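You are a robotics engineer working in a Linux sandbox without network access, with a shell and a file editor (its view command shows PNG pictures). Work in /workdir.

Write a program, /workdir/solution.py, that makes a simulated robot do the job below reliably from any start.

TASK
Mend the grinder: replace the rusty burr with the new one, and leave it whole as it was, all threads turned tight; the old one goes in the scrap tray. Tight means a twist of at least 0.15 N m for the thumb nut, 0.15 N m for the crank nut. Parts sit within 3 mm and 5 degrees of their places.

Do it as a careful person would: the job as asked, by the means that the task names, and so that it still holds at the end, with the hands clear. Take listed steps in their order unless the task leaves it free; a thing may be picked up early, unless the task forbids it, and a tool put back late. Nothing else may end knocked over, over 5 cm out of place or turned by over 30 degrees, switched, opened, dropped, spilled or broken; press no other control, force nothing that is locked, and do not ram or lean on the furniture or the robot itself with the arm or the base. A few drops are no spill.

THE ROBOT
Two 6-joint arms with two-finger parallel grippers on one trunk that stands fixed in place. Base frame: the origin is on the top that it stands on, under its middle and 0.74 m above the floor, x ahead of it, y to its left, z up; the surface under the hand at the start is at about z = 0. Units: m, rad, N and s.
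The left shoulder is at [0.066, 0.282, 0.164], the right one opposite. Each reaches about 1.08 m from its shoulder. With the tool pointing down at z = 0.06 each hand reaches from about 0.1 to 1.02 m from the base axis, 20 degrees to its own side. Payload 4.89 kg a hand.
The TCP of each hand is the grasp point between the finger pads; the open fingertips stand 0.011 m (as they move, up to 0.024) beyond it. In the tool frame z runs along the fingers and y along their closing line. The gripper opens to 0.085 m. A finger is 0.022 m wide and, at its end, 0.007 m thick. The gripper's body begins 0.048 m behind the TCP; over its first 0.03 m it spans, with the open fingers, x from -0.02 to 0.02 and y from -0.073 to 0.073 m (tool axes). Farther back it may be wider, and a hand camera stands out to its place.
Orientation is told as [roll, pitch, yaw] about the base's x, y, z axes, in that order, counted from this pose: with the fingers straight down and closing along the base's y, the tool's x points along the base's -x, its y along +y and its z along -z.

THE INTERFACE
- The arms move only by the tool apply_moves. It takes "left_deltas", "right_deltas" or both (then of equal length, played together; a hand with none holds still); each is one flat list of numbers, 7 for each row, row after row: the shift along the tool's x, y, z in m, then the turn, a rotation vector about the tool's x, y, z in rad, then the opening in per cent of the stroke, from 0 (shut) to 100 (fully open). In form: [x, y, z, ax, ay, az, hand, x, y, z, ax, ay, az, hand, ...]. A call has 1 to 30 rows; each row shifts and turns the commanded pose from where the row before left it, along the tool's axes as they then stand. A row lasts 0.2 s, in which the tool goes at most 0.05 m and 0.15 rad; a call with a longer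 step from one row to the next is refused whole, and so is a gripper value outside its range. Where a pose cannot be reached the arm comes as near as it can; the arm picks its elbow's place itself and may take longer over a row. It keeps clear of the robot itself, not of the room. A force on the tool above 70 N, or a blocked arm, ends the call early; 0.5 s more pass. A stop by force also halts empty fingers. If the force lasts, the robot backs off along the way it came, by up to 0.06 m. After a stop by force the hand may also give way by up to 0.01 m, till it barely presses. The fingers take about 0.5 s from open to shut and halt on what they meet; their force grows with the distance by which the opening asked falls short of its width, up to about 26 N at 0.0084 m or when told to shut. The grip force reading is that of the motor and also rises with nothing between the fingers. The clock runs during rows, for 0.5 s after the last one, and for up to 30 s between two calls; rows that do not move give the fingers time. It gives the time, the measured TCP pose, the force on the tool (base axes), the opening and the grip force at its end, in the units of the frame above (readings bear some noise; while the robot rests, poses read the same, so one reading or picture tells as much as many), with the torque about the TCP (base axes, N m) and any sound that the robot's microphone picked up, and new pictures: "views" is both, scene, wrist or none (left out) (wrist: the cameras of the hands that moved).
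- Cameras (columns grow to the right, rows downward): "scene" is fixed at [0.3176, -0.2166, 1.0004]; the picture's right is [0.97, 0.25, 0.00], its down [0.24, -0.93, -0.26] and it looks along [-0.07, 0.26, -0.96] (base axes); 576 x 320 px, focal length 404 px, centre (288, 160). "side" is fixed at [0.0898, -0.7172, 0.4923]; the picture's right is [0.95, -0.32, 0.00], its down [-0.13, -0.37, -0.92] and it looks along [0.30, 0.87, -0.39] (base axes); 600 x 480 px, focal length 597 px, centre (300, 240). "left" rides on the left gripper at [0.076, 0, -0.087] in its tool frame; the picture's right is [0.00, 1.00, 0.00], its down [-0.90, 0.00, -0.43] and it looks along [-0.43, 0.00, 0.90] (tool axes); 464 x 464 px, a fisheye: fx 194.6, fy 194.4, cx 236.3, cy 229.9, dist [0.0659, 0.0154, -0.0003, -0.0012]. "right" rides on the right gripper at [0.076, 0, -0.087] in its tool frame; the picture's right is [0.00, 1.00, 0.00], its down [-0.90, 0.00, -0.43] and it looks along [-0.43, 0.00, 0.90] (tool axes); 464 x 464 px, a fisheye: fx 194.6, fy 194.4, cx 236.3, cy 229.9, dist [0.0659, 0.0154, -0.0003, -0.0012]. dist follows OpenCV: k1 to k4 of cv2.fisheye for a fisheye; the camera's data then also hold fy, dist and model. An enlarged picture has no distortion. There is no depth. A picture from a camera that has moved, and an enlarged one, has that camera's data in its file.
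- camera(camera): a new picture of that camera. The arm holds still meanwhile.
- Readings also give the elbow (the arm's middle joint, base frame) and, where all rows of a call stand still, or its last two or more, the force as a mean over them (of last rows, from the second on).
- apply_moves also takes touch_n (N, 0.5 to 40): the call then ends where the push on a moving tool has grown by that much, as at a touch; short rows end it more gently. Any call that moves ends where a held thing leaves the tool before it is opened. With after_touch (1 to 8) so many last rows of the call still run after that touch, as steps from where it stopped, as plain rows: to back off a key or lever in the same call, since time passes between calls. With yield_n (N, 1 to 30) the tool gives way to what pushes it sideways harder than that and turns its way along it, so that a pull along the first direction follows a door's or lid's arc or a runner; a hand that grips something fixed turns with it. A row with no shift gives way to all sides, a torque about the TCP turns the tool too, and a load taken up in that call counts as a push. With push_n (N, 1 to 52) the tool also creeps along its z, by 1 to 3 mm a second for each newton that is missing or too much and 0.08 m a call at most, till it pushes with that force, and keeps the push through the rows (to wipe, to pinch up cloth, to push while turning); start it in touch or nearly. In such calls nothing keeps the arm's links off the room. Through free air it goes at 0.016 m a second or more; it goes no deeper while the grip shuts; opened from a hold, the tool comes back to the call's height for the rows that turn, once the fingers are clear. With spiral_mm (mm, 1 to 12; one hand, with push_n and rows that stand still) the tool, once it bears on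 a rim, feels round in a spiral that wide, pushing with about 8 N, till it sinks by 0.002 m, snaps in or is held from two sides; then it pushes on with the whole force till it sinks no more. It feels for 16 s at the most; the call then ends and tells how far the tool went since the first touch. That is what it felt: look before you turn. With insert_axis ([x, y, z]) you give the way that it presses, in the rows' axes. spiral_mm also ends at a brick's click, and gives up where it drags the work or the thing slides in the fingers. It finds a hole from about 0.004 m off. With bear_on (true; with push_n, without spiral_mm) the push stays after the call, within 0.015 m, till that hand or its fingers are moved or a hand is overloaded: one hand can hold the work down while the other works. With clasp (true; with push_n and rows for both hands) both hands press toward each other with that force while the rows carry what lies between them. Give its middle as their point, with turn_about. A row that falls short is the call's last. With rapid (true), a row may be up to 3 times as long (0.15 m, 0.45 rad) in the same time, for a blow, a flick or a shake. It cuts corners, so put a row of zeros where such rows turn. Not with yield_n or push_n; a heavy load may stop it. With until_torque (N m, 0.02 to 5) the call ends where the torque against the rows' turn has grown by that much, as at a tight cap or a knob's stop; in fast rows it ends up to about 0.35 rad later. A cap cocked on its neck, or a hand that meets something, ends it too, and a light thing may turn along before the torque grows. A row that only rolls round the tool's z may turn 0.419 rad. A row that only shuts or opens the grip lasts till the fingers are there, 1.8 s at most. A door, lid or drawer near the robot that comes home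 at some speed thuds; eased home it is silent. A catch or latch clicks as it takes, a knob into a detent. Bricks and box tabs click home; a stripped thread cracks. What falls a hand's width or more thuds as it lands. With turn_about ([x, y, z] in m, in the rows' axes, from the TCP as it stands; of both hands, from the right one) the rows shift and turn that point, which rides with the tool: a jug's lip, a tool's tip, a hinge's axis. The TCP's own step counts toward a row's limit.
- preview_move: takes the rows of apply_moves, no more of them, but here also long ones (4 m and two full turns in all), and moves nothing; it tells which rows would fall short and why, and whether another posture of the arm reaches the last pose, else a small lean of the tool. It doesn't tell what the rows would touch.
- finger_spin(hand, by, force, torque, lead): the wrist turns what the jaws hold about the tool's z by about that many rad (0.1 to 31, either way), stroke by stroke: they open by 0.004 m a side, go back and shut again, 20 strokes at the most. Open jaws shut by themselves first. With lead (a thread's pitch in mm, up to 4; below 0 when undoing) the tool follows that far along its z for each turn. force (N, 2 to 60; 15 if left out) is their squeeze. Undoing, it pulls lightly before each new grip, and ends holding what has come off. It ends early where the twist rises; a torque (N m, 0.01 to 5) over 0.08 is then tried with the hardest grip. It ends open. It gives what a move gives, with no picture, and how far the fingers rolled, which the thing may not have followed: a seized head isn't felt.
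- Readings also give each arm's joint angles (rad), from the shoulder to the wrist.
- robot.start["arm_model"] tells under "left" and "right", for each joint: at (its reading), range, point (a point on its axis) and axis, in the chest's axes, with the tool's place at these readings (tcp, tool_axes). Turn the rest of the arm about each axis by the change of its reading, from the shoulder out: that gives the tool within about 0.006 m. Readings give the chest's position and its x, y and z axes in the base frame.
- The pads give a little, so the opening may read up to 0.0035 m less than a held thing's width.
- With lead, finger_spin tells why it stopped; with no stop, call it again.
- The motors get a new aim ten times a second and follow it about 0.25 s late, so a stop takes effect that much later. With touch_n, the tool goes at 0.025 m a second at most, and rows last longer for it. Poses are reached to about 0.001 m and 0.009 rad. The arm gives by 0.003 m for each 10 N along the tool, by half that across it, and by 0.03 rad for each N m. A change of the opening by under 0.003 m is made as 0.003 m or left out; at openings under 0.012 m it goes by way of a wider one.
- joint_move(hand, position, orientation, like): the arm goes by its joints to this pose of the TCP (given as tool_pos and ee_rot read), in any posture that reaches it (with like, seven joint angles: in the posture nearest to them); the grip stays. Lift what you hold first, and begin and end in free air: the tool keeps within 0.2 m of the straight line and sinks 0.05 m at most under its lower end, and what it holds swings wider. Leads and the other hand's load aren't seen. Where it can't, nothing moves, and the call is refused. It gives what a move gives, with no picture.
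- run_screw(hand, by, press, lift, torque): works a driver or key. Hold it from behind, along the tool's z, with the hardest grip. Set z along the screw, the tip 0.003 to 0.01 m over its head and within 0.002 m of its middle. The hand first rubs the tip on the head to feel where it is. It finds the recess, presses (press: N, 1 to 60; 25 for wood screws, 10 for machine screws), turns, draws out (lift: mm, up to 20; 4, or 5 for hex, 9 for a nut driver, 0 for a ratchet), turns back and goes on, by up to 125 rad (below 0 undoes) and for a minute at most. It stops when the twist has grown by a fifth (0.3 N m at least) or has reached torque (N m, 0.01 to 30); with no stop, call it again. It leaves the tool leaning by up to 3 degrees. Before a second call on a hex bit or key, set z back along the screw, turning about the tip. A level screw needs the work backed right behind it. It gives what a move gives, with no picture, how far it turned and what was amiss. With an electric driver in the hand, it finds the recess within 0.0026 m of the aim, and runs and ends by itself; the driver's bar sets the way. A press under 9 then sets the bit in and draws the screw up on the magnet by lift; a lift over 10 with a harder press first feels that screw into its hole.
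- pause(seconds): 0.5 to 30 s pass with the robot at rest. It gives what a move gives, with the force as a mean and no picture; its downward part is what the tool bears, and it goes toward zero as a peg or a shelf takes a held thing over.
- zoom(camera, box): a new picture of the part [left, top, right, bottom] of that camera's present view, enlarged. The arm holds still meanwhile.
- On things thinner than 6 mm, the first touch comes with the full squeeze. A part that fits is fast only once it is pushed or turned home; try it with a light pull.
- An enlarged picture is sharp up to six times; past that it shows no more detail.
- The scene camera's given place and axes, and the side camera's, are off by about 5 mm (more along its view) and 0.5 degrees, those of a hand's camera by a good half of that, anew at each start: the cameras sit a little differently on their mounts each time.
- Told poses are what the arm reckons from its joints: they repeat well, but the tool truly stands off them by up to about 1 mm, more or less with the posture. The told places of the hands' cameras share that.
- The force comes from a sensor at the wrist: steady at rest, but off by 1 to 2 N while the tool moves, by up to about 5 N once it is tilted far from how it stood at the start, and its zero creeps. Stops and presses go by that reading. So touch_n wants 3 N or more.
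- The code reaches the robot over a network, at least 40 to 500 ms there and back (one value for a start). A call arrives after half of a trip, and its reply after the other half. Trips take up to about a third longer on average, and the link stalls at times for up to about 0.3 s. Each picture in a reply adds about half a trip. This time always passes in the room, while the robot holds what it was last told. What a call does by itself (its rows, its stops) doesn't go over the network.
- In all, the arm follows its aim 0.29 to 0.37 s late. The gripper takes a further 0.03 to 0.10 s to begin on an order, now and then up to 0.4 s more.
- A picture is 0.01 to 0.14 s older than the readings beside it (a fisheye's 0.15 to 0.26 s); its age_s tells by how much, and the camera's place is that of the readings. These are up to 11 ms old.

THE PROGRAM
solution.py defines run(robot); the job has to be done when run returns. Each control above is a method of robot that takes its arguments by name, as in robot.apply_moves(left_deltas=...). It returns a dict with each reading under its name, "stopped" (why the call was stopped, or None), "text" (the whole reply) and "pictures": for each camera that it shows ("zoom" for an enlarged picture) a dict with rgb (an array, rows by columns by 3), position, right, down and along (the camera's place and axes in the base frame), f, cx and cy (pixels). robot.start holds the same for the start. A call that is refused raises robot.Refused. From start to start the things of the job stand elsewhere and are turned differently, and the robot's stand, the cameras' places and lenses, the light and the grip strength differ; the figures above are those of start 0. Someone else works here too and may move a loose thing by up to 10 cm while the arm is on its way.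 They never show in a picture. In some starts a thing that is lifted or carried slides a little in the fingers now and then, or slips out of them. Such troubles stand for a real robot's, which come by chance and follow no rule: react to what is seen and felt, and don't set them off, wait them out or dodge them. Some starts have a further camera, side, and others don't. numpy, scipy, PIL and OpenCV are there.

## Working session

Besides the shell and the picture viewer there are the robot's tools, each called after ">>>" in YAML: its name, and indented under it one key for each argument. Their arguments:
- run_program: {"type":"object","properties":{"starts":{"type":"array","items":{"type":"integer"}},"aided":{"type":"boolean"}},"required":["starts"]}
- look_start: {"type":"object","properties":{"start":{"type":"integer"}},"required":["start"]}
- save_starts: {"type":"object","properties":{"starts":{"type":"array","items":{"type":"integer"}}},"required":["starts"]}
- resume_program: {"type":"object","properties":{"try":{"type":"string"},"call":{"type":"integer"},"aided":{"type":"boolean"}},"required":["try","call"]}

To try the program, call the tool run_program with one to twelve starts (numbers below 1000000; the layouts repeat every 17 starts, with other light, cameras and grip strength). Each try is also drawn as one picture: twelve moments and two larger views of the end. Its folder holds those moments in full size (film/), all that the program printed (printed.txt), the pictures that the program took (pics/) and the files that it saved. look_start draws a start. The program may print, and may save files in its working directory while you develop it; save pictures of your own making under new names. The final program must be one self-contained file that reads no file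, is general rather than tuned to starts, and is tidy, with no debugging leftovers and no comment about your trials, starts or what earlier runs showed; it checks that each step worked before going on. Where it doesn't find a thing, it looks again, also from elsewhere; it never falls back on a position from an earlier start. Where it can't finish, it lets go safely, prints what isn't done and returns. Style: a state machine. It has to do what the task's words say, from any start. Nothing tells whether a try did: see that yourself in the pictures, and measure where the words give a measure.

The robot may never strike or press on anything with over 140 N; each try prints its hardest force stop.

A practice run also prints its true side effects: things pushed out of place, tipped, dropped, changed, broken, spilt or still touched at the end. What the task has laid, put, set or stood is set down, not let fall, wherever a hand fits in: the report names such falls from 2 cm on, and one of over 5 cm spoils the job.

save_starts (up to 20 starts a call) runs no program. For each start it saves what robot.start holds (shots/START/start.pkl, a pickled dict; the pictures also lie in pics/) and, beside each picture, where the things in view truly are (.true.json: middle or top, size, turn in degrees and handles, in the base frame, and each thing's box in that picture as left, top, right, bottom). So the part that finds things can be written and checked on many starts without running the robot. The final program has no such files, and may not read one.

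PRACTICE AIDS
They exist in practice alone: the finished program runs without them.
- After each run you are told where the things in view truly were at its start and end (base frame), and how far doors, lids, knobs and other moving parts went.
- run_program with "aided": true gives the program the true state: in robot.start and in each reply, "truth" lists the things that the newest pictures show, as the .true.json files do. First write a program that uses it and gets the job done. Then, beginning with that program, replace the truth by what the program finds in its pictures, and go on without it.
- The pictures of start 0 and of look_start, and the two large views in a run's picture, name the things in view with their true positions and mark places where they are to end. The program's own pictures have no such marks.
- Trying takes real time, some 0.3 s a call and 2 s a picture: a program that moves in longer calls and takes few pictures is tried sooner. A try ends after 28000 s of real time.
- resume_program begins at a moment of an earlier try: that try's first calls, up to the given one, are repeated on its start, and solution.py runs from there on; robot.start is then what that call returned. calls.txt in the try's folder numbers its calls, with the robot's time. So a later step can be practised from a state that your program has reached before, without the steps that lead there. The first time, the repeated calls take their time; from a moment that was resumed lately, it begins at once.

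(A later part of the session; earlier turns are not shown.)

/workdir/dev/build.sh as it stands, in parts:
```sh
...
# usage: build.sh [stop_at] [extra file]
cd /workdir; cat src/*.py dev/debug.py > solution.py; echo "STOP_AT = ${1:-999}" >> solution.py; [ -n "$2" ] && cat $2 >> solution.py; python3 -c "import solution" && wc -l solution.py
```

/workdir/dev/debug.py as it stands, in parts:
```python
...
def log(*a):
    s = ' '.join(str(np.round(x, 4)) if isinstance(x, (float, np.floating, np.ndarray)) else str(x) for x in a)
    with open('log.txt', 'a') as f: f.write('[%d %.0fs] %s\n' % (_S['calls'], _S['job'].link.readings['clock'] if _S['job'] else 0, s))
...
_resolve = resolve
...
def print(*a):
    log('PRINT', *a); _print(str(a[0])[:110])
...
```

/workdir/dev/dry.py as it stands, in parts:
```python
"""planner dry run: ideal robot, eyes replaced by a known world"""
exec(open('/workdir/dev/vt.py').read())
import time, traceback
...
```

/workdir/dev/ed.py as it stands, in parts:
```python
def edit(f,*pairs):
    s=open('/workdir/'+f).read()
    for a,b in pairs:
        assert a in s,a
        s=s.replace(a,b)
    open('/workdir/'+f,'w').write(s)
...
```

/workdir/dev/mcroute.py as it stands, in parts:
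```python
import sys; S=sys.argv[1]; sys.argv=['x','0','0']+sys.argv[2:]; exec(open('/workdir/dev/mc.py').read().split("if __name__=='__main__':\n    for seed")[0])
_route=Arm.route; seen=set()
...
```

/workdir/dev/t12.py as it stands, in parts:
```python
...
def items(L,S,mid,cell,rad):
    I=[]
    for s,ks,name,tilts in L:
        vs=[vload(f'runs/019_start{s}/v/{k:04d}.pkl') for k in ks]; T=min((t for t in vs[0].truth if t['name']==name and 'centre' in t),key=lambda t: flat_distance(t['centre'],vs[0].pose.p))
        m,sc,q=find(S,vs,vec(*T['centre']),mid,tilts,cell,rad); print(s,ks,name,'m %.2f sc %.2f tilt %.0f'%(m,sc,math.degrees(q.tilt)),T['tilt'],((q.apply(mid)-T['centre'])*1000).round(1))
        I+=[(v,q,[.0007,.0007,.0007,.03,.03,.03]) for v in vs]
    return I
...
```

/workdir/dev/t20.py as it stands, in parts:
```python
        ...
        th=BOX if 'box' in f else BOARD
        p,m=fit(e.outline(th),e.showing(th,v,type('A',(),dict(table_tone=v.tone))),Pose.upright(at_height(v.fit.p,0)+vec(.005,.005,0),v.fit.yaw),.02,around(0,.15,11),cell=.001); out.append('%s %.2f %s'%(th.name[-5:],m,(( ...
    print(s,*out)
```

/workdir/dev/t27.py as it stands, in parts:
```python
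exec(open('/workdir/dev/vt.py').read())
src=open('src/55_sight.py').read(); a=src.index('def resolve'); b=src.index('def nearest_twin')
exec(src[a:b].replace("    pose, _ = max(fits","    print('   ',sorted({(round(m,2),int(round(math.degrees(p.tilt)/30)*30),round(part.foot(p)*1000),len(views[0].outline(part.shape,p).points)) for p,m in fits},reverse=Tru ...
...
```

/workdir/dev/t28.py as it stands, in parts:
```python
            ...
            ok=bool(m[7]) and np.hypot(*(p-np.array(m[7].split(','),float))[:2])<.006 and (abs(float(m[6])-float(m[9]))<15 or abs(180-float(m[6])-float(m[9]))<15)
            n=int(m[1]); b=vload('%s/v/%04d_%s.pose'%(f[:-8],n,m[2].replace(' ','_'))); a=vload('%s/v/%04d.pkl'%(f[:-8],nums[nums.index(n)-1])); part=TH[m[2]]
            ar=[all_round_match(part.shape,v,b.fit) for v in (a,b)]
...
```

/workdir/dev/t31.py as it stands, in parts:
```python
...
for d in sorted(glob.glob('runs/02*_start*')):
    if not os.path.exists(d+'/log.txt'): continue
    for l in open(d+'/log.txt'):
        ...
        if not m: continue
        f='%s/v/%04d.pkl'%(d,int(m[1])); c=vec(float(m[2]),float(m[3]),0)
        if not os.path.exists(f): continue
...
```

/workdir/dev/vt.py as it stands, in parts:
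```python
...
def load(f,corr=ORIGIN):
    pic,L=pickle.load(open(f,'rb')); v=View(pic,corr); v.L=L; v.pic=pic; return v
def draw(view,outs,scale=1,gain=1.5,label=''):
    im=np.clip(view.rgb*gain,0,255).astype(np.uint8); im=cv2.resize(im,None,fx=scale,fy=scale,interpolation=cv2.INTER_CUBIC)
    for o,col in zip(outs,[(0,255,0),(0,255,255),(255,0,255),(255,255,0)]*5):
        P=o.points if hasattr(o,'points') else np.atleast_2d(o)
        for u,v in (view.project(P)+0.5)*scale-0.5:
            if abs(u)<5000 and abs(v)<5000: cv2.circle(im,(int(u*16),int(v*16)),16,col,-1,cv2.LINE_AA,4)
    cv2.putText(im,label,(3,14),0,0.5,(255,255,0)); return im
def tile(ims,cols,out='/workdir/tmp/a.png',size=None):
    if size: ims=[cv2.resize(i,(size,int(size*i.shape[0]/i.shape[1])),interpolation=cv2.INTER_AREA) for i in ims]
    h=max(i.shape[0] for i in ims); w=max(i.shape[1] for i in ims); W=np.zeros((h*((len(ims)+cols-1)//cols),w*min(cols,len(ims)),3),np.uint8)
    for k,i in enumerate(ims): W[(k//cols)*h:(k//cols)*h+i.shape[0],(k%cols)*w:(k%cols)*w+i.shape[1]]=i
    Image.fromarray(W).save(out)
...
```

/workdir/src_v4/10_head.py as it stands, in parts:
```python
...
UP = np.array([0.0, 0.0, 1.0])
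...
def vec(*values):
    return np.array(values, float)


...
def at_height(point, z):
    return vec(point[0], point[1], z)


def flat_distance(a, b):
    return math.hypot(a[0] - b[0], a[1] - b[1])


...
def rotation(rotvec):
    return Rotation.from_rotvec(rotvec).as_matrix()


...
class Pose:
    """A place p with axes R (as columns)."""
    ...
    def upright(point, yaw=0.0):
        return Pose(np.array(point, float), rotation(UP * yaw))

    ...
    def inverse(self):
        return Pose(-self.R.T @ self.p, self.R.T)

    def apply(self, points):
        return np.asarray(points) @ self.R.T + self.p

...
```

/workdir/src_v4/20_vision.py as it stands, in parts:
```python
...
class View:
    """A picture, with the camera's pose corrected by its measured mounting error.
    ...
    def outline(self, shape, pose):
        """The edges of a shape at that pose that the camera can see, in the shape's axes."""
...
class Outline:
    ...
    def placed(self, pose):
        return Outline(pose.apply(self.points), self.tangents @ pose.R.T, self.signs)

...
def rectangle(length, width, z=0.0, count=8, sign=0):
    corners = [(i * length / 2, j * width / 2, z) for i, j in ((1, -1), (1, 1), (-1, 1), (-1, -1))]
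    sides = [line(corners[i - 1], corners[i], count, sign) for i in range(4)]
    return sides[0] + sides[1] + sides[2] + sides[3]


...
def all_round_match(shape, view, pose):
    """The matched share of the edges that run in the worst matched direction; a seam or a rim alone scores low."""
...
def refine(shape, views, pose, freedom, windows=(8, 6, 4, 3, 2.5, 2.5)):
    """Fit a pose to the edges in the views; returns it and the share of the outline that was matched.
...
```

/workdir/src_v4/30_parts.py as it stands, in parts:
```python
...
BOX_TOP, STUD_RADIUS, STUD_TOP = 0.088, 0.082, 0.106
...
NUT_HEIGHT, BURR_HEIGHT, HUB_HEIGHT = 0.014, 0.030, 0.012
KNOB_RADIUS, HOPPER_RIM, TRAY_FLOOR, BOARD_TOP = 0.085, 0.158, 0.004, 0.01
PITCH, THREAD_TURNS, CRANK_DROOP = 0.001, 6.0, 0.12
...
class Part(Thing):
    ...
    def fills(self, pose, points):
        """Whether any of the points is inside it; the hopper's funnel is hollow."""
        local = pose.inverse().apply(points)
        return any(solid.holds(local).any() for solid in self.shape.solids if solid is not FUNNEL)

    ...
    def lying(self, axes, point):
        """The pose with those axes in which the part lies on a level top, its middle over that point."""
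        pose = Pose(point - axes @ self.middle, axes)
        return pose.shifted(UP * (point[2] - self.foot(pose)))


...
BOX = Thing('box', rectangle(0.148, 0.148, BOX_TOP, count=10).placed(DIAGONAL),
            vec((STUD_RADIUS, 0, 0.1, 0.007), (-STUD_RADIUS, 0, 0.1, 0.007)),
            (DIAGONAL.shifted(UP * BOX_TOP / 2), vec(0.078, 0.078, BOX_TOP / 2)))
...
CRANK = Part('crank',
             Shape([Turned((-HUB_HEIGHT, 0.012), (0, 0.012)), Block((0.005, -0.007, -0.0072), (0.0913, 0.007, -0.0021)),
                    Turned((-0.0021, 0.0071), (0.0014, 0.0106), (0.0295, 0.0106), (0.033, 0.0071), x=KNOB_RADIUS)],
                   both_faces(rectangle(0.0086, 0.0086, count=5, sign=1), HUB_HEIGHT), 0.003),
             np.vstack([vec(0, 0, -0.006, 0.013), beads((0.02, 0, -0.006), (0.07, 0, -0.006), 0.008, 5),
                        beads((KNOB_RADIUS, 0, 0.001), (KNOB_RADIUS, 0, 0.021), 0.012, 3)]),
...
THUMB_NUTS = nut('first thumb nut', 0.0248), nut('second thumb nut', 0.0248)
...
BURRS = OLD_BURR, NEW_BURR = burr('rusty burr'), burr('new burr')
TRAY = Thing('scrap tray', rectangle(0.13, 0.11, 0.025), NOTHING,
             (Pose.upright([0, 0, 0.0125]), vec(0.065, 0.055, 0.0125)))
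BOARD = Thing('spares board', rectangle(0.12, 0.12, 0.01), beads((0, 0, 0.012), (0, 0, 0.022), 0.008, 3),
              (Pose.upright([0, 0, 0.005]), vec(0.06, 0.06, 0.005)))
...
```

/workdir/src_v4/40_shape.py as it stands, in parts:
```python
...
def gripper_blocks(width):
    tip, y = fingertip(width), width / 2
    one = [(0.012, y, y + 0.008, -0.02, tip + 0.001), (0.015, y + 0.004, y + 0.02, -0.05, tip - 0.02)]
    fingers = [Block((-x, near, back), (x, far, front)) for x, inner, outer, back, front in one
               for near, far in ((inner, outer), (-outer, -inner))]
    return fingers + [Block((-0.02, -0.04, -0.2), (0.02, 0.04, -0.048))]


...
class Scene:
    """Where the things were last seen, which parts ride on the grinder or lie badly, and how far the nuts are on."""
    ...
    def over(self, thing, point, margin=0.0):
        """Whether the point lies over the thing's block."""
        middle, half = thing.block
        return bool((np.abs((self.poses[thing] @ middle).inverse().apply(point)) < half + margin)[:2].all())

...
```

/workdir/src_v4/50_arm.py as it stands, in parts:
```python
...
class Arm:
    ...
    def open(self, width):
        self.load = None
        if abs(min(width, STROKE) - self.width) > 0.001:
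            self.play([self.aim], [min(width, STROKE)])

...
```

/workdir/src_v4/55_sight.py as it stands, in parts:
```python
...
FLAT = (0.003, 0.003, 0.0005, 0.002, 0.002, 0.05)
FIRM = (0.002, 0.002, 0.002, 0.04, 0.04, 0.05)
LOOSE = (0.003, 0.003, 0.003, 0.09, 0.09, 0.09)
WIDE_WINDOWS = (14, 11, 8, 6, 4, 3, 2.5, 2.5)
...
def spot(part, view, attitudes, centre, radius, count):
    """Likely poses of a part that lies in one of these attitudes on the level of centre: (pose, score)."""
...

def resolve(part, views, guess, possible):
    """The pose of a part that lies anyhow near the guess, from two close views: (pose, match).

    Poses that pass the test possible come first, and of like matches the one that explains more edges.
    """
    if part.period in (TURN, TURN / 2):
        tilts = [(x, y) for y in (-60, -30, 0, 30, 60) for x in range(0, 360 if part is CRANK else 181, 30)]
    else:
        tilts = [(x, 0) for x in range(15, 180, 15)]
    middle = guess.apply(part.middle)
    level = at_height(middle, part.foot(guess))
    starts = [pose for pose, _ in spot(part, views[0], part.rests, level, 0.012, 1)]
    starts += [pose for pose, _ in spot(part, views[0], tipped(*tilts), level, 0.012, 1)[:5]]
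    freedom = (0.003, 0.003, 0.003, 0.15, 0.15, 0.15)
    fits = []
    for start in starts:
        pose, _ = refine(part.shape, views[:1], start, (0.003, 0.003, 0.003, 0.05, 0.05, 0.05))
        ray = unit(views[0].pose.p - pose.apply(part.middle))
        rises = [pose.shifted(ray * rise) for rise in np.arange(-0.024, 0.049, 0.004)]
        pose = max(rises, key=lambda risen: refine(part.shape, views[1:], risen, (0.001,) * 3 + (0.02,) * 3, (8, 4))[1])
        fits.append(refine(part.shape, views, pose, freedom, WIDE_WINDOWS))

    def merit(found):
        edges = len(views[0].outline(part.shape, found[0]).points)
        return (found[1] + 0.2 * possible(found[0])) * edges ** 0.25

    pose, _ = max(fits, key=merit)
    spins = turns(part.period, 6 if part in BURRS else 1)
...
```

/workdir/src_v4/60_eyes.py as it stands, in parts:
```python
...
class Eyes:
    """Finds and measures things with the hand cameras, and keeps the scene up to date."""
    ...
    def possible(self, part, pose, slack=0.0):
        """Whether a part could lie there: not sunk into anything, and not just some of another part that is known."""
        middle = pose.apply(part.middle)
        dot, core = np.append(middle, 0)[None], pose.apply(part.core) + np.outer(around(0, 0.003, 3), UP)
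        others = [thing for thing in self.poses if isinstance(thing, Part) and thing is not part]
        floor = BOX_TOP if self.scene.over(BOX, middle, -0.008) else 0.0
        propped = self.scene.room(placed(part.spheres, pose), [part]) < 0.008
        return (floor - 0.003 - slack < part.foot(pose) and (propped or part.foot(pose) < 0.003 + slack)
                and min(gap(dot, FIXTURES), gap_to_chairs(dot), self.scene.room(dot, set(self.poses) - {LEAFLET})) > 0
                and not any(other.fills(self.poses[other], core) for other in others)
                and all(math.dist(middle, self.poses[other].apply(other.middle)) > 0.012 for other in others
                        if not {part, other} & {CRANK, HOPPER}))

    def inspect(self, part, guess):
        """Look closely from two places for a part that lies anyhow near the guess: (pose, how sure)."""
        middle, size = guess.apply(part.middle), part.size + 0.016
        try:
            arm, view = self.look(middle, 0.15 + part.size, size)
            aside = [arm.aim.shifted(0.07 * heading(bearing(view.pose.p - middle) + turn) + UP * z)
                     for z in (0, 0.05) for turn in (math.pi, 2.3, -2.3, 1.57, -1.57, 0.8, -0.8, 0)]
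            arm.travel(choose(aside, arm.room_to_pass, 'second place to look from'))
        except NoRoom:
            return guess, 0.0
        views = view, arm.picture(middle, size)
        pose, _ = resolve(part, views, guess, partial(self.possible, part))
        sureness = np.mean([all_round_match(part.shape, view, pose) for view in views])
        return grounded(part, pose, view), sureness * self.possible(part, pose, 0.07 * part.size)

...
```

```bash
cd /workdir && grep -n "class Scene" -A78 src/40_shape.py; grep -n "def all_round_match" -B2 -A16 src/20_vision.py; grep -n "^def refine" -A32 src/20_vision.py
cat > dev/rcases.py <<'E'
exec(open('/workdir/dev/vt.py').read())
import re
TH={t.name:t for t in list(globals().values())+list(THUMB_NUTS) if isinstance(t,Thing)}
def cases():
    C=[]
    for d in sorted(glob.glob('/workdir/runs/0[23]*')):
        if not os.path.exists(d+'/log.txt') or not glob.glob(d+'/v/*.scene'): continue
        nums=sorted(int(os.path.basename(f)[:4]) for f in glob.glob(d+'/v/[0-9]*.pkl')); step=0
        for l in open(d+'/log.txt'):
            m=re.match(r'\[(\d+) \d+s\] ===== (\d+)',l)
            if m: step=int(m[2])
            m=re.match(r'\[(\d+) \d+s\] resolve (.*) m=(\S+) .*\| T (\[.*\]) (\S+) (\S+)',l)
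            if m:
                n=int(m[1]); f='%s/v/%04d_%s.pose'%(d,n,m[2].replace(' ','_'))
                if os.path.exists(f): C.append(dict(d=d,n=n,n0=nums[nums.index(n)-1],part=m[2],step=step,fit=Pose(*pickle.load(open(f,'rb'))),c=vec(*eval(m[4])),yaw=float(m[5]),tilt=float(m[6])))
    return C
def V(d,n):
    x=pickle.load(open('%s/v/%04d.pkl'%(d,n),'rb')); return View(x['pic'],Pose(*x['corr']),Pose(*x['tool']),gripper_blocks(x.get('opening',.04)))
def eyes_of(c):
    s=Scene(); x=pickle.load(open('%s/v/s%03d.scene'%(c['d'],c['step']),'rb'))
    s.poses.update({TH[k]:Pose(*v) for k,v in x['poses'].items() if k in TH}); s.mounted.clear(); s.mounted.update(TH[k] for k in x['mounted']); return Eyes(s,[])
if __name__=='__main__':
    import collections
    C=cases(); print(collections.Counter((c['part'],math.dist(c['fit'].apply(TH[c['part']].middle),c['c'])<.025) for c in C))
E
python3 dev/rcases.py
```

```text
107:class Scene:
108-    """Where the things were last seen, which parts ride on the grinder or lie badly, and how far the nuts are on."""
109-
110-    def __init__(self):
111-        self.poses = {}
112-        self.mounted = {SPINDLE, OLD_BURR, HOPPER, CRANK, *NUTS}
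113-        self.fallen = set()
114-        self.turns = dict.fromkeys(NUTS, THREAD_TURNS)
115-
116-    def move_box(self, pose):
117-        change = pose @ self.poses[BOX].inverse()
118-        for thing in (self.mounted | {BOX}) & set(self.poses):
119-            self.poses[thing] = change @ self.poses[thing]
120-
121-    def seat(self, part):
122-        """Where a part belongs, as the box and the spindle now stand."""
123-        box, spindle = self.poses[BOX], self.poses[SPINDLE]
124-        if part is HOPPER:
125-            return box.shifted(UP * BOX_TOP)
126-        if part in THUMB_NUTS:
127-            side = Pose.upright(UP * THUMB_NUT_TOP, math.pi * THUMB_NUTS.index(part))
128-            return box @ side @ Pose.upright((STUD_RADIUS, 0, 0))
129-        height = {CRANK_NUT: CRANK_NUT_TOP, CRANK: HUB_TOP}.get(part, BURR_TOP)
130-        return Pose.upright(at_height(spindle.p, height), spindle.yaw)
131-
132-    def entry(self, part):
133-        """How far above its seat a part comes clear of the spindle or of its stud."""
134-        top = STUD_TOP if part in THUMB_NUTS else SPINDLE_TOP
135-        return top - self.seat(part).p[2] - part.shape.points[:, 2].min()
136-
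137-    def hangs(self, part, pose):
138-        """Whether a part at that pose is on the spindle or on its stud."""
139-        offset = pose.p - self.seat(part).p
140-        return (pose.tilt < 0.45 and math.hypot(*offset[:2]) < (0.015 if part is HOPPER else 0.006)
141-                and -0.008 < offset[2] < self.entry(part) + 0.003)
142-
143-    def seated(self, part):
144-        """Whether a part is home; a crank droops till its nut is on."""
145-        pose, seat = self.poses[part], self.seat(part)
146-        rise = PITCH * (THREAD_TURNS - self.turns[part]) if part in NUTS else 0.0
147-        return (abs(pose.p[2] - seat.p[2] - rise) < 0.004 and flat_distance(pose.p, seat.p) < 0.004
148-                and pose.tilt < (0.21 if part is CRANK else 0.09))
149-
150-    def over(self, thing, point, margin=0.0):
151-        """Whether the point lies over the thing's block."""
152-        middle, half = thing.block
153-        return bool((np.abs((self.poses[thing] @ middle).inverse().apply(point)) < half + margin)[:2].all())
154-
155-    def spheres(self, thing):
156-        return placed(thing.spheres, self.poses[thing]) if thing in self.poses else NOTHING
157-
158-    def neighbours(self, part):
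159-        """The loose parts that lie near a part, the nearest first."""
160-        loose = {NEW_BURR, HOPPER, CRANK, *NUTS} - self.mounted - {part}
161-        gaps = {other: gap(self.spheres(part), self.spheres(other)) for other in loose}
162-        return sorted((other for other in loose if gaps[other] < BERTH), key=gaps.get)
163-
164-    def room(self, spheres, ignore=()):
165-        """The least distance from the spheres to a thing."""
166-        things = [thing for thing in self.poses if thing not in ignore]
167-        least = gap(spheres, np.vstack([NOTHING] + [self.spheres(thing) for thing in things]))
168-        for thing in things:
169-            if thing.block:
170-                middle, half = thing.block
171-                beyond = np.abs((self.poses[thing] @ middle).inverse().apply(spheres[..., :3])) - half
172-                distance = np.linalg.norm(np.maximum(beyond, 0), axis=-1) + np.minimum(beyond.max(-1), 0)
173-                least = min(least, float((distance - spheres[..., 3]).min(initial=1.0)))
174-        return least
194-
195-
196:def all_round_match(shape, view, pose):
197-    """The matched share of the edges that run in the worst matched direction; a seam or a rim alone scores low."""
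198-    outline, tolerance = view.outline(shape, pose).placed(pose), edge_tolerance(shape, view, pose)
199-    normals, found, weights = nearest_edges(outline, view, max(2.5, round(4 * tolerance) / 2))
200-    weights = weights * (np.abs(((view.project(outline.points) - found) * normals).sum(1)) < tolerance)
201-    matched = np.linalg.pinv(normals.T @ normals) @ (normals.T * weights) @ normals
202-    return float(np.linalg.eigvals(matched).real.min())
203-
204-
205-def refine(shape, views, pose, freedom, windows=(8, 6, 4, 3, 2.5, 2.5)):
206-    """Fit a pose to the edges in the views; returns it and the share of the outline that was matched.
207-
208-    freedom says how far the pose is expected to be off: along, then about, its own three axes.
209-    """
210-    freedom = np.array(freedom, float)
211-    change = np.zeros(6)
212-
205:def refine(shape, views, pose, freedom, windows=(8, 6, 4, 3, 2.5, 2.5)):
206-    """Fit a pose to the edges in the views; returns it and the share of the outline that was matched.
207-
208-    freedom says how far the pose is expected to be off: along, then about, its own three axes.
209-    """
210-    freedom = np.array(freedom, float)
211-    change = np.zeros(6)
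212-
213-    def moved(scaled):
214-        step = scaled * freedom
215-        return pose @ Pose(step[:3], rotation(step[3:]))
216-
217-    def misfit(scaled, edges):
218-        trial = moved(scaled)
219-        return np.concatenate([((view.project(trial.apply(outline.points)) - found) * normals).sum(1)
220-                               for view, outline, (normals, found, _) in zip(views, outlines, edges)])
221-
222-    outlines = [view.outline(shape, pose) for view in views]
223-    tolerance = edge_tolerance(shape, views[0], pose)
224-    for window in np.maximum(windows, round(4 * tolerance) / 2):
225-        edges = [nearest_edges(outline.placed(moved(change)), view, window) for view, outline in zip(views, outlines)]
226-        weights = np.concatenate([weight for _, _, weight in edges])
227-        errors = misfit(change, edges)
228-        slopes = np.column_stack([(misfit(change + 0.01 * d, edges) - errors) / 0.01 for d in np.eye(6)])
229-        step = np.zeros(6)
230-        for _ in range(4):
231-            trust = 0.25 * weights / (1 + ((errors + slopes @ step) / (0.3 * window)) ** 2)
232-            step = -np.linalg.solve(slopes.T @ (trust[:, None] * slopes) + np.eye(6),
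233-                                    slopes.T @ (trust * errors) + change)
234-        change = change + step
235-    return moved(change), float(np.mean(weights * (np.abs(misfit(change, edges)) < tolerance)))
Counter({('crank', False): 27, ('new burr', True): 11, ('crank', True): 8})
```

```bash
cd /workdir && python3 - <<'E'
s=open('dev/rcases.py').read()
s=s.replace(" or not glob.glob(d+'/v/*.scene'): continue"," or d[14:17]<'023': continue")
s=s.replace("    s=Scene(); x=","""    s=Scene()
    if not os.path.exists('%s/v/s%03d.scene'%(c['d'],c['step'])):
        T=pickle.load(open('/workdir/dev/truth.pkl','rb'))[int(c['d'].split('start')[1])%17]; g=lambda n,dy=0: Pose.upright(at_height(T[n]['centre'],0),math.radians(T[n]['yaw']+dy))
        s.poses.update({BOX:g('grinder box',45),TRAY:g('scrap tray'),BOARD:g('spares board')}); return Eyes(s,[])
    x=""")
open('dev/rcases.py','w').write(s)
exec(open('dev/ed.py').read())
edit('src/40_shape.py',('''    def spheres(self, thing):
''','''    def floor(self, point):
        """The height of the level top under a point."""
        tops = ((BOX, BOX_TOP), (BOARD, BOARD_TOP), (TRAY, TRAY_FLOOR))
        return next((top for thing, top in tops if self.over(thing, point, -0.008)), 0.0)

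    def in_tray_wall(self, point):
        return point[2] < TRAY_RIM and self.over(TRAY, point) and not self.over(TRAY, point, -0.007)

    def spheres(self, thing):
'''))
edit('src/30_parts.py',("KNOB_RADIUS, HOPPER_RIM, TRAY_FLOOR, BOARD_TOP = 0.085, 0.158, 0.004, 0.01","KNOB_RADIUS, HOPPER_RIM, TRAY_FLOOR, TRAY_RIM, BOARD_TOP = 0.085, 0.158, 0.004, 0.025, 0.01"),("rectangle(0.13, 0.11, 0.025)","rectangle(0.13, 0.11, TRAY_RIM)"))
edit('src/55_sight.py',("def resolve(part, views, guess, possible):","def resolve(part, views, guess, floor, possible):"),
('''near the guess, from two close views: (pose, match).
''','''near the guess, over that floor, from two close views: (pose, match).
'''),
('''    fits = []
    for start in starts:
''','''    fits = [refine(part.shape, views, pose, FIRM, WIDE_WINDOWS)
            for view in views for pose, _ in spot(part, view, part.rests, at_height(middle, floor), 0.016, 2)]
    for start in starts:
'''))
edit('src/60_eyes.py',("resolve(part, views, guess, partial","resolve(part, views, guess, self.scene.floor(middle), partial"))
edit('dev/debug.py',("def resolve(part, views, guess, possible):\n    pose, m = _resolve(part, views, guess, possible)","def resolve(part, *a):\n    pose, m = _resolve(part, *a)"))
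E
python3 dev/rcases.py
cat > dev/t33.py <<'E'
exec(open('/workdir/dev/rcases.py').read().split("if __name__")[0])
import time
C=[c for c in cases() if eval(A[2])]
for c in C[int(A[1])::2]:
    part=TH[c['part']]; e=eyes_of(c); views=V(c['d'],c['n0']),V(c['d'],c['n']); g=c['fit']; mid=g.apply(part.middle); true=math.dist(mid,c['c'])<.025
    def rep(p):
        m=p.apply(part.middle); s=np.mean([all_round_match(part.shape,v,p) for v in views])
        return 'dxy %4.1f dz %5.1f dt %4.0f s %.2f %s'%(flat_distance(m,c['c'])*1e3,(m[2]-c['c'][2])*1e3,math.degrees(p.tilt)-c['tilt'],s,'P' if e.possible(part,p,.07*part.size) else '-') if true else 's %.2f %s'%(s,'P' if e.possible(part,p,.07*part.size) else '-')+(' tray %s'%(np.abs(e.poses[TRAY].inverse().apply(p.apply(vec(.045,0,-.0046))))*1e3).round() if part is CRANK and e.scene.over(TRAY,m,.02) else '')
    t=time.process_time(); p,_=resolve(part,views,g,e.scene.floor(mid),partial(e.possible,part))
    print(c['d'][14:].replace('_start','.'),c['n'],c['part'][-9:],'t%.0f'%c['tilt'] if true else 'FALSE','| old',rep(g),'| new',rep(p),'%.0fs'%(time.process_time()-t),flush=True)
E
export OMP_NUM_THREADS=1; for k in 0 1; do timeout 560 python3 dev/t33.py $k "c['part']=='crank' and math.dist(c['fit'].apply(CRANK.middle),c['c'])<.025" > tmp/r$k.txt 2>&1 & done; wait; sort tmp/r0.txt tmp/r1.txt
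```

```text
Counter({('crank nut', False): 144, ('new burr', True): 142, ('crank', False): 88, ('new burr', False): 62, ('second thumb nut', False): 59, ('crank nut', True): 40, ('rusty burr', True): 29, ('crank', True): 24, ('hopper', True): 22, ('first thumb nut', False): 20, ('first thumb nut', True): 19, ('second thumb nut', True): 6, ('hopper', False): 3, ('rusty burr', False): 1})
                                  ^
                                  ^
    C=[c for c in cases() if eval(A[2])]
    C=[c for c in cases() if eval(A[2])]
  File "/workdir/dev/t33.py", line 3, in <module>
  File "/workdir/dev/t33.py", line 3, in <module>
NameError: name 'A' is not defined
NameError: name 'A' is not defined
Traceback (most recent call last):
Traceback (most recent call last):
```

```bash
cd /workdir && sed -i 's/^import time$/import time; A=sys.argv/' dev/t33.py; export OMP_NUM_THREADS=1; for k in 0 1; do timeout 560 python3 dev/t33.py $k "c['part']=='crank' and math.dist(c['fit'].apply(CRANK.middle),c['c'])<.025" > tmp/r$k.txt 2>&1 & done; wait; sort tmp/r0.txt tmp/r1.txt
```

```text
023.22 1013 crank t3 | old dxy  1.2 dz   1.0 dt   -1 s 0.73 P | new dxy  1.3 dz   1.1 dt   -1 s 0.74 P 34s
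024.20 1060 crank t3 | old dxy  1.5 dz   1.1 dt   -1 s 0.78 P | new dxy  1.5 dz   1.1 dt   -1 s 0.78 P 37s
029.34 211 crank t3 | old dxy  1.0 dz   0.2 dt   -0 s 0.73 P | new dxy  1.0 dz   0.2 dt   -0 s 0.74 P 38s
029.35 1270 crank t3 | old dxy  1.0 dz   1.0 dt   -1 s 0.71 P | new dxy  1.0 dz   1.0 dt   -1 s 0.72 P 34s
029.38 1265 crank t91 | old dxy  0.0 dz   1.9 dt    3 s 0.50 P | new dxy  0.0 dz   1.9 dt    3 s 0.49 P 31s
029.38 1276 crank t91 | old dxy  0.5 dz   0.6 dt    3 s 0.46 P | new dxy  0.5 dz  -0.0 dt    2 s 0.50 P 35s
029.38 215 crank t91 | old dxy  0.7 dz  -4.6 dt    1 s 0.46 P | new dxy  0.7 dz  -3.9 dt    1 s 0.49 P 35s
029.38 440 crank t91 | old dxy  0.2 dz   0.2 dt    3 s 0.49 P | new dxy  0.1 dz   0.3 dt    3 s 0.53 P 39s
029.38 456 crank t91 | old dxy 10.5 dz  -2.6 dt    4 s 0.27 P | new dxy  0.6 dz   2.0 dt    3 s 0.46 P 32s
029.38 465 crank t91 | old dxy 10.8 dz   2.8 dt    3 s 0.28 P | new dxy  0.5 dz   1.2 dt    2 s 0.47 P 37s
029.38 786 crank t91 | old dxy  0.4 dz   0.4 dt    3 s 0.48 P | new dxy  0.4 dz   0.4 dt    3 s 0.51 P 31s
029.38 814 crank t91 | old dxy  0.3 dz   0.9 dt    3 s 0.45 P | new dxy  0.3 dz   0.9 dt    3 s 0.47 P 34s
029.38 824 crank t91 | old dxy  1.0 dz  -1.1 dt    4 s 0.52 P | new dxy  0.9 dz  -0.2 dt    4 s 0.51 P 44s
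029.38 834 crank t91 | old dxy  1.4 dz  -5.8 dt    2 s 0.39 P | new dxy  2.0 dz  -5.7 dt    2 s 0.42 P 34s
029.38 849 crank t91 | old dxy  1.3 dz  -5.2 dt    2 s 0.55 P | new dxy  1.3 dz  -5.5 dt    2 s 0.45 P 34s
029.46 206 crank t14 | old dxy  0.7 dz   1.7 dt   -0 s 0.73 - | new dxy  0.7 dz   1.7 dt   -1 s 0.73 - 38s
036.12 257 crank t91 | old dxy  0.8 dz   7.8 dt    4 s 0.39 P | new dxy  1.9 dz  -1.4 dt    6 s 0.53 P 30s
036.12 263 crank t91 | old dxy 17.2 dz  10.2 dt    1 s 0.35 P | new dxy  0.7 dz   0.5 dt    0 s 0.59 P 32s
036.12 307 crank t91 | old dxy  9.0 dz   7.9 dt   12 s 0.26 P | new dxy  2.3 dz  -1.1 dt   -1 s 0.60 P 34s
036.12 477 crank t90 | old dxy  1.5 dz  -1.2 dt    2 s 0.51 P | new dxy  1.5 dz  -1.2 dt    2 s 0.50 P 35s
036.12 514 crank t91 | old dxy  6.0 dz  13.0 dt    4 s 0.30 P | new dxy  6.1 dz  12.9 dt    5 s 0.35 P 38s
036.12 523 crank t91 | old dxy  3.4 dz   8.4 dt    6 s 0.34 P | new dxy  3.4 dz   8.3 dt    6 s 0.34 P 33s
036.12 697 crank t91 | old dxy  0.5 dz  -2.2 dt    4 s 0.52 P | new dxy  0.6 dz  -2.3 dt    4 s 0.50 P 24s
036.12 737 crank t3 | old dxy  0.9 dz  -0.6 dt    0 s 0.71 P | new dxy  0.9 dz  -0.6 dt    0 s 0.71 P 24s
```

```bash
cd /workdir && cat > dev/t34.py <<'E'
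exec(open('/workdir/dev/rcases.py').read().split("if __name__")[0])
ims=[]
for c in cases():
    if (c['d'][14:],c['n']) in (('036_start12',514),('036_start12',263),('029_start38',834)):
        views=V(c['d'],c['n0']),V(c['d'],c['n'])
        side=np.sign((c['fit'].R[:,1])[2])
        p=CRANK.lying(rotation(UP*math.radians(c['yaw']))@rotation(vec(side*math.radians(91),0,0)),at_height(c['c'],0))
        q,m=refine(CRANK.shape,views,p,(.001,.001,.001,.02,.02,.02))
        print(c['n'],p.apply(CRANK.middle),q.apply(CRANK.middle),math.degrees(q.tilt),m,[all_round_match(CRANK.shape,v,q) for v in views],[v.pose.p for v in views])
        for v in views:
            im=draw(v,[v.outline(CRANK.shape,q).placed(q)],1); ims.append(im)
            print('  ',[(np.round(x.apply(CRANK.middle)*1e3),round(math.degrees(x.yaw)),round(math.degrees(x.tilt)),round(s,2)) for x,s in spot(CRANK,v,CRANK.rests,at_height(c['fit'].apply(CRANK.middle),0),.016,2)[:3]])
tile(ims,3,size=520)
E
python3 dev/t34.py
```

```text
834 [0.318  0.105  0.0118] [0.3184 0.1047 0.0088] 91.57795406233856 0.6659950361666468 [0.3854024074587562, 0.41893199251048396] [array([0.3203, 0.1049, 0.2221]), array([0.2843, 0.1649, 0.2219])]
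   [(array([318., 104.,  12.]), -172, 91, 0.54), (array([313.,  99.,  38.]), -3, 160, 0.42), (array([308., 104.,  12.]), 5, 91, 0.41)]
   [(array([321., 107.,  12.]), -172, 91, 0.51), (array([301., 104.,  12.]), -172, 91, 0.41), (array([317.,  99.,  12.]), 167, 91, 0.4)]
263 [0.351  0.111  0.0118] [0.3505 0.1115 0.0124] 90.8142191731143 0.6195147718441525 [0.5006303564892396, 0.5578024308612437] [array([0.3422, 0.0902, 0.2203]), array([0.3712, 0.154 , 0.2201])]
   [(array([351., 112.,  12.]), -117, 91, 0.61), (array([342.,  94.,  12.]), -117, 91, 0.43), (array([348., 112.,  12.]), -122, 91, 0.4)]
   [(array([350., 109.,  12.]), -117, 91, 0.58), (array([341.,  91.,  12.]), -117, 91, 0.42), (array([358., 107.,  21.]), 56, 3, 0.42)]
514 [0.399  0.102  0.0118] [0.3989 0.1016 0.0101] 92.78605911982314 0.6973400827531361 [0.6241687357819024, 0.43296629938764136] [array([0.3981, 0.1001, 0.2175]), array([0.4678, 0.0952, 0.2168])]
   [(array([399., 101.,  12.]), 10, 91, 0.55), (array([410., 102.,  12.]), -172, 91, 0.39), (array([397., 110.,  21.]), 0, 3, 0.38)]
   [(array([398., 101.,  12.]), 10, 91, 0.55), (array([389., 112.,  38.]), 18, 160, 0.38), (array([397., 110.,  21.]), 0, 3, 0.38)]
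```

View /workdir/tmp/a.png

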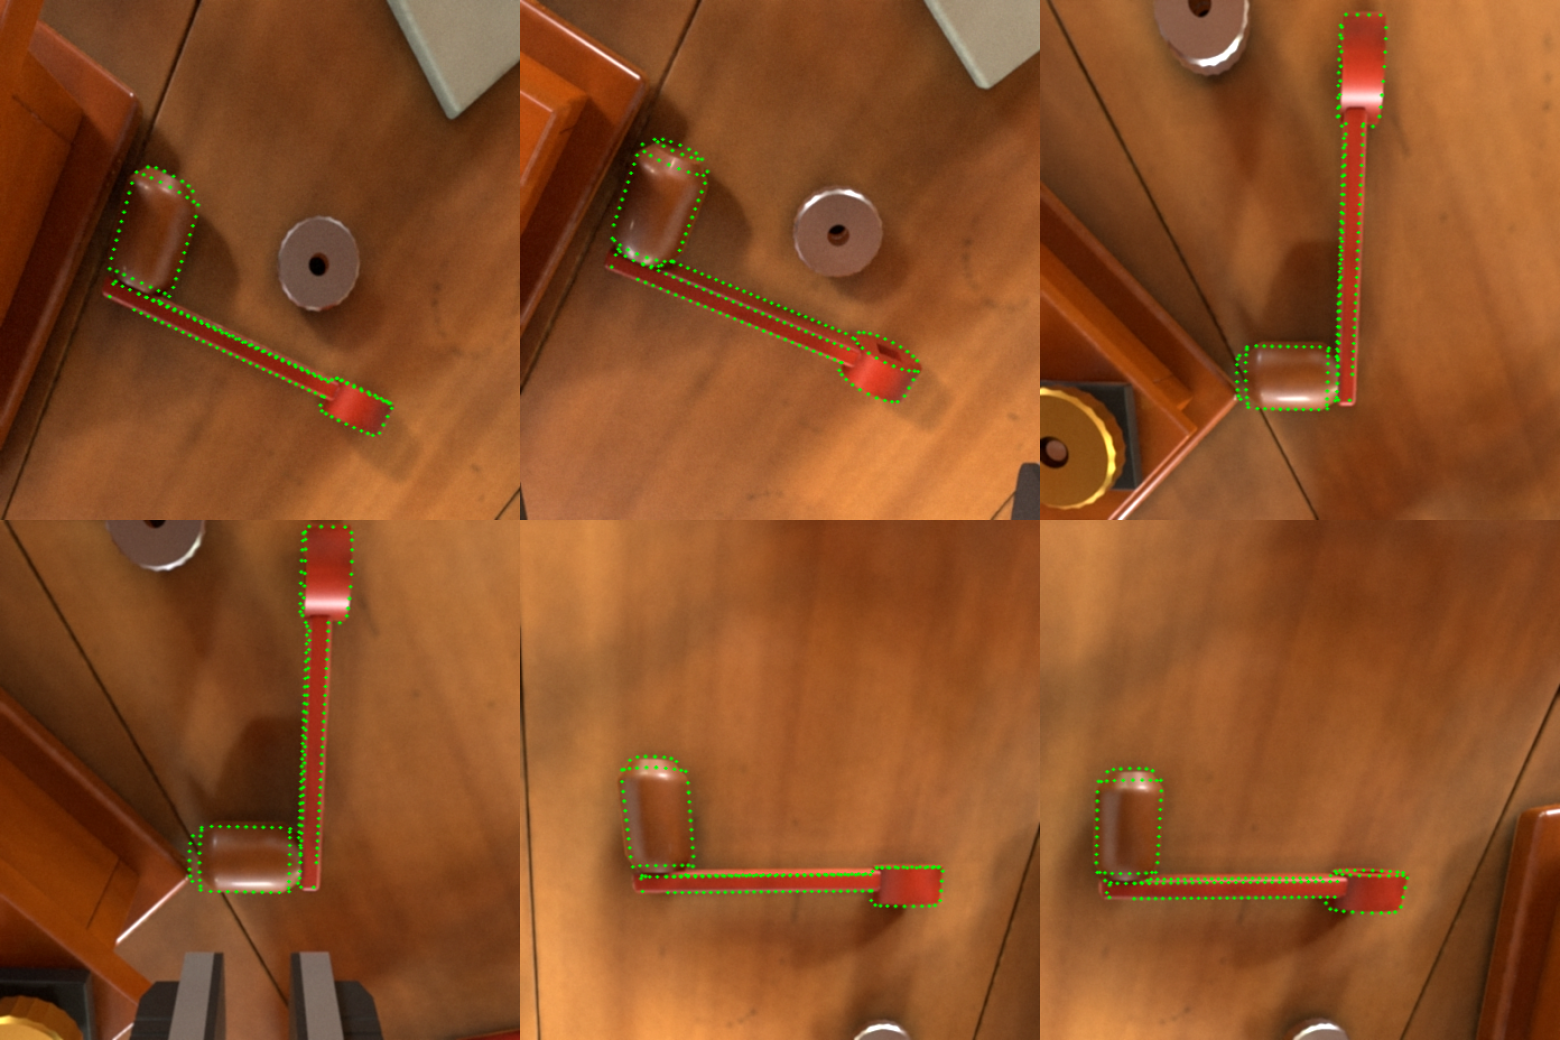

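```bash
cd /workdir && python3 - <<'E'
exec(open('dev/ed.py').read())
edit('src/55_sight.py',('''    fits = [refine(part.shape, views, pose, FIRM, WIDE_WINDOWS)
            for view in views for pose, _ in spot(part, view, part.rests, at_height(middle, floor), 0.016, 2)]
''','''    fits = [refine(part.shape, views, pose, PINNED)
            for view in views for pose, _ in spot(part, view, part.rests, at_height(middle, floor), 0.016, 1)[:2]]
'''),("risen, (0.001,) * 3 + (0.02,) * 3, (8, 4))","risen, PINNED, (8, 4))"),
("FIRM = (","PINNED = (0.001, 0.001, 0.001, 0.02, 0.02, 0.02)\nFIRM = ("),
('''        edges = len(views[0].outline(part.shape, found[0]).points)
        return (found[1] + 0.2 * possible(found[0])) * edges ** 0.25
''','''        edges = len(views[0].outline(part.shape, found[0]).points)
        match = np.mean([found[1] + all_round_match(part.shape, view, found[0]) for view in views]) / 2
        return (match + 0.2 * possible(found[0])) * edges ** 0.25
'''))
edit('src/60_eyes.py',('''                and not any(other.fills(self.poses[other], core) for other in others)
''','''                and not any(other.fills(self.poses[other], core) for other in others)
                and sum(map(self.scene.in_tray_wall, pose.apply(part.spheres[:, :3]))) < 0.4 * len(part.spheres)
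'''))
E
export OMP_NUM_THREADS=1; for k in 0 1; do timeout 570 python3 dev/t33.py $k "c['part']=='crank' and math.dist(c['fit'].apply(CRANK.middle),c['c'])<.025" > tmp/r$k.txt 2>&1 & done; wait; sort tmp/r0.txt tmp/r1.txt | cut -d'|' -f1,3
```

```text
023.22 1013 crank t3 | new dxy  1.3 dz   1.1 dt   -1 s 0.74 P 20s
024.20 1060 crank t3 | new dxy  1.5 dz   1.1 dt   -1 s 0.78 P 20s
029.34 211 crank t3 | new dxy  1.0 dz   0.2 dt   -0 s 0.73 P 21s
029.35 1270 crank t3 | new dxy  1.0 dz   1.0 dt   -1 s 0.72 P 21s
029.38 1265 crank t91 | new dxy  0.0 dz   1.9 dt    3 s 0.49 P 23s
029.38 1276 crank t91 | new dxy  0.5 dz   0.1 dt    2 s 0.51 P 28s
029.38 215 crank t91 | new dxy  0.7 dz  -3.8 dt    0 s 0.49 P 23s
029.38 440 crank t91 | new dxy  0.5 dz  -2.4 dt    4 s 0.59 P 20s
029.38 456 crank t91 | new dxy  0.5 dz   1.1 dt    2 s 0.40 P 21s
029.38 465 crank t91 | new dxy  0.5 dz   0.9 dt    2 s 0.46 P 24s
029.38 786 crank t91 | new dxy  0.4 dz   0.3 dt    3 s 0.53 P 20s
029.38 814 crank t91 | new dxy  0.3 dz   0.9 dt    3 s 0.47 P 20s
029.38 824 crank t91 | new dxy  0.8 dz   0.3 dt    2 s 0.47 P 22s
029.38 834 crank t91 | new dxy  1.3 dz  -1.0 dt    0 s 0.41 P 25s
029.38 849 crank t91 | new dxy  1.3 dz  -4.8 dt    1 s 0.42 P 25s
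029.46 206 crank t14 | new dxy  0.7 dz   1.7 dt   -1 s 0.73 - 21s
036.12 257 crank t91 | new dxy  1.9 dz  -1.4 dt    6 s 0.53 P 23s
036.12 263 crank t91 | new dxy  0.8 dz   0.5 dt   -0 s 0.56 P 25s
036.12 307 crank t91 | new dxy  0.6 dz   0.8 dt    3 s 0.57 P 25s
036.12 477 crank t90 | new dxy  1.5 dz  -1.2 dt    2 s 0.50 P 23s
036.12 514 crank t91 | new dxy  0.4 dz  -2.9 dt    2 s 0.52 P 26s
036.12 523 crank t91 | new dxy  0.4 dz  -2.6 dt    2 s 0.55 P 22s
036.12 697 crank t91 | new dxy  0.6 dz  -2.3 dt    4 s 0.50 P 22s
036.12 737 crank t3 | new dxy  0.9 dz  -0.6 dt    0 s 0.71 P 24s
```

```bash
cd /workdir && export OMP_NUM_THREADS=1; for k in 0 1; do timeout 570 python3 dev/t33.py $k "c['part']=='crank' and math.dist(c['fit'].apply(CRANK.middle),c['c'])>.025 and ('036' in c['d'] or c['n']%4==0)" > tmp/r$k.txt 2>&1 & done; wait; sort tmp/r0.txt tmp/r1.txt | sed 's/crank FALSE//'
```

```text
029.38 396  | old s 0.21 P tray [61.  1. 38.] | new s 0.28 P tray [56.  6. 26.] 24s
029.38 420  | old s 0.32 P | new s 0.36 P 31s
029.38 636  | old s 0.38 - tray [ 4. 53. 15.] | new s 0.19 P tray [15. 55. 16.] 24s
029.38 780  | old s 0.43 P | new s 0.41 P 23s
029.38 792  | old s 0.19 P | new s 0.26 P 23s
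029.38 804  | old s 0.30 - | new s 0.38 P 23s
036.12 281  | old s 0.27 P | new s 0.30 P 22s
036.12 287  | old s 0.34 P tray [60.  0. 24.] | new s 0.26 P tray [51.  0.  8.] 22s
036.12 293  | old s 0.25 P | new s 0.27 P 23s
036.12 300  | old s 0.33 - tray [25. 53. 22.] | new s 0.26 P tray [16. 56. 49.] 23s
036.12 340  | old s 0.30 P tray [66.  4.  7.] | new s 0.44 P tray [67.  1. 22.] 26s
036.12 347  | old s 0.17 - | new s 0.15 P 24s
036.12 353  | old s 0.38 - | new s 0.28 P 28s
036.12 360  | old s 0.16 P | new s 0.16 P 23s
036.12 366  | old s 0.24 P | new s 0.26 P 27s
036.12 431  | old s 0.21 P | new s 0.30 P 24s
036.12 438  | old s 0.27 - | new s 0.24 P 28s
036.12 444  | old s 0.13 - | new s 0.22 P 24s
036.12 529  | old s 0.14 P | new s 0.26 P 26s
036.12 547  | old s 0.36 - tray [60.  1. 15.] | new s 0.42 - tray [61. 15. 15.] 24s
036.12 553  | old s 0.36 - tray [61.  2. 14.] | new s 0.29 P tray [50.  8. 48.] 22s
036.12 560  | old s 0.44 P tray [30. 54. 13.] | new s 0.36 P tray [30. 53. 23.] 24s
036.12 567  | old s 0.31 - tray [61.  0. 11.] | new s 0.45 - tray [61. 16. 11.] 24s
036.12 573  | old s 0.30 - tray [59. 28. 22.] | new s 0.38 - tray [60.  9. 21.] 26s
036.12 586  | old s 0.39 - tray [29. 53. 16.] | new s 0.42 P tray [28. 55.  8.] 23s
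036.12 599  | old s 0.44 P tray [28. 54. 14.] | new s 0.42 P tray [28. 54. 12.] 24s
036.12 609  | old s 0.33 - tray [60.  2. 14.] | new s 0.25 P tray [51.  3. 34.] 22s
036.12 616  | old s 0.35 P tray [29. 54. 18.] | new s 0.40 P tray [28. 55.  8.] 22s
036.12 637  | old s 0.23 P | new s 0.30 P 23s
036.12 644  | old s 0.22 P tray [ 9. 47. 46.] | new s 0.25 P tray [ 1. 39.  6.] 22s
036.12 650  | old s 0.27 - tray [ 1. 53. 20.] | new s 0.35 P tray [19. 57. 13.] 22s
036.12 656  | old s 0.38 - tray [ 6. 51. 16.] | new s 0.23 P tray [ 2. 48. 42.] 24s
036.12 662  | old s 0.41 P tray [67.  1. 19.] | new s 0.45 P tray [67.  3. 19.] 21s
```

```bash
cd /workdir && sed -i 's/self.over(TRAY, point) and not self.over(TRAY, point, -0.007)/self.over(TRAY, point, 0.004) and not self.over(TRAY, point, -0.007)/' src/40_shape.py; export OMP_NUM_THREADS=1; for k in 0 1; do timeout 1700 python3 dev/t33.py $k "c['part']!='crank' and math.dist(c['fit'].apply(TH[c['part']].middle),c['c'])<.025 and ('burr' not in c['part'] or c['tilt']>3 or c['n']%3==0)" > tmp/r$k.txt 2>&1 & done; wait; cat tmp/r0.txt tmp/r1.txt | wc -l
```

```text
161
```

```bash
cd /workdir && python3 - <<'E'
import re
n=0
for l in sorted(open('tmp/r0.txt').readlines()+open('tmp/r1.txt').readlines()):
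    m=re.findall(r'dxy\s+(\S+) dz\s+(\S+) dt\s+(\S+) s (\S+) (\S)',l)
    if len(m)!=2: print(l.strip()); continue
    bad=[float(a)>3 or abs(float(b))>3.5 or abs(float(c))>10 or float(s)<.45 or p!='P' for a,b,c,s,p in m]
    if any(bad): print(l.strip())
    else: n+=1
print(n,'fine in both')
E
```

```text
023.12 715 thumb nut t90 | old dxy  1.5 dz -21.0 dt   17 s 0.32 - | new dxy  0.6 dz  -0.2 dt    0 s 0.65 P 2s
023.18 1140 crank nut t180 | old dxy  0.7 dz  -5.2 dt -180 s 0.69 - | new dxy  0.7 dz  -0.2 dt   -0 s 0.67 P 2s
023.2 417 thumb nut t0 | old dxy 17.5 dz -12.2 dt   90 s 0.38 P | new dxy  0.5 dz  -0.2 dt    1 s 0.80 P 2s
023.2 682 thumb nut t0 | old dxy  0.0 dz   0.2 dt    1 s 0.81 - | new dxy  0.1 dz   0.2 dt    2 s 0.81 - 3s
024.28 1473 new burr t0 | old dxy  0.6 dz   0.3 dt    0 s 0.44 P | new dxy  0.2 dz  -0.3 dt    1 s 0.46 P 7s
024.28 636 new burr t0 | old dxy  0.9 dz   1.3 dt    1 s 0.44 P | new dxy  0.9 dz   1.3 dt    1 s 0.46 P 7s
024.28 786 new burr t0 | old dxy  0.4 dz   0.1 dt    0 s 0.44 P | new dxy  0.4 dz   0.0 dt    1 s 0.49 P 7s
025.6 1317 crank nut t1 | old dxy  0.3 dz  -1.5 dt   -0 s 0.87 - | new dxy  0.3 dz  -1.4 dt    0 s 0.87 - 3s
025.6 1722 crank nut t1 | old dxy  0.6 dz  -0.8 dt    1 s 0.84 - | new dxy  0.6 dz  -0.8 dt    1 s 0.84 - 2s
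025.6 2106 crank nut t1 | old dxy  0.4 dz  -0.9 dt   -0 s 0.90 - | new dxy  0.4 dz  -0.9 dt    0 s 0.90 - 2s
025.6 2520 crank nut t1 | old dxy  0.4 dz  -1.0 dt    1 s 0.80 - | new dxy  0.4 dz  -1.0 dt    1 s 0.82 - 2s
025.6 2913 crank nut t1 | old dxy  0.2 dz  -0.6 dt   -0 s 0.84 - | new dxy  0.2 dz  -0.6 dt    0 s 0.86 - 2s
025.6 3320 crank nut t1 | old dxy  0.2 dz  -0.6 dt    0 s 0.88 - | new dxy  0.2 dz  -0.6 dt    0 s 0.88 - 2s
025.6 3718 crank nut t1 | old dxy  0.5 dz  -1.1 dt    0 s 0.91 - | new dxy  0.5 dz  -1.1 dt    0 s 0.92 - 3s
025.6 512 crank nut t1 | old dxy  0.3 dz  -0.9 dt   -0 s 0.82 - | new dxy  0.3 dz  -0.9 dt   -0 s 0.81 - 3s
025.6 926 crank nut t0 | old dxy  0.6 dz  -0.7 dt    1 s 0.89 - | new dxy  0.6 dz  -0.7 dt    1 s 0.90 - 2s
029.36 1084 crank nut t90 | old dxy 12.7 dz   6.7 dt  -15 s 0.25 - | new dxy  0.4 dz  -0.1 dt   -0 s 0.32 - 2s
029.36 1290 crank nut t90 | old dxy 15.9 dz   3.6 dt  -28 s 0.26 - | new dxy  7.7 dz -33.2 dt    0 s 0.27 P 2s
029.36 1543 crank nut t90 | old dxy  3.9 dz -12.5 dt   84 s 0.19 - | new dxy  0.5 dz   0.1 dt    0 s 0.52 - 2s
029.36 177 crank nut t68 | old dxy  3.7 dz   2.4 dt   36 s 0.24 - | new dxy  0.3 dz   0.0 dt    0 s 0.61 - 2s
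029.36 1892 crank nut t90 | old dxy 16.0 dz -11.1 dt   10 s 0.22 - | new dxy 11.2 dz -38.9 dt  -87 s 0.24 P 2s
029.36 1922 crank nut t90 | old dxy 12.6 dz   0.5 dt   -0 s 0.25 - | new dxy  0.6 dz   0.0 dt    1 s 0.44 - 2s
029.36 2116 crank nut t90 | old dxy 16.4 dz -14.3 dt  -27 s 0.23 - | new dxy 16.3 dz -41.1 dt  -87 s 0.20 P 2s
029.36 2140 crank nut t90 | old dxy  7.1 dz  -4.9 dt   18 s 0.15 - | new dxy  0.6 dz  -0.2 dt    1 s 0.38 - 2s
029.36 716 crank nut t90 | old dxy 10.2 dz -12.9 dt  -84 s 0.21 - | new dxy  0.8 dz  -0.3 dt    0 s 0.52 - 2s
029.36 892 crank nut t90 | old dxy  6.5 dz -23.9 dt  -41 s 0.20 - | new dxy  6.1 dz -34.7 dt    0 s 0.30 P 2s
029.42 144 crank nut t1 | old dxy  1.6 dz  -0.1 dt    5 s 0.59 - | new dxy  0.9 dz  -0.5 dt    2 s 0.55 - 3s
134 fine in both
```

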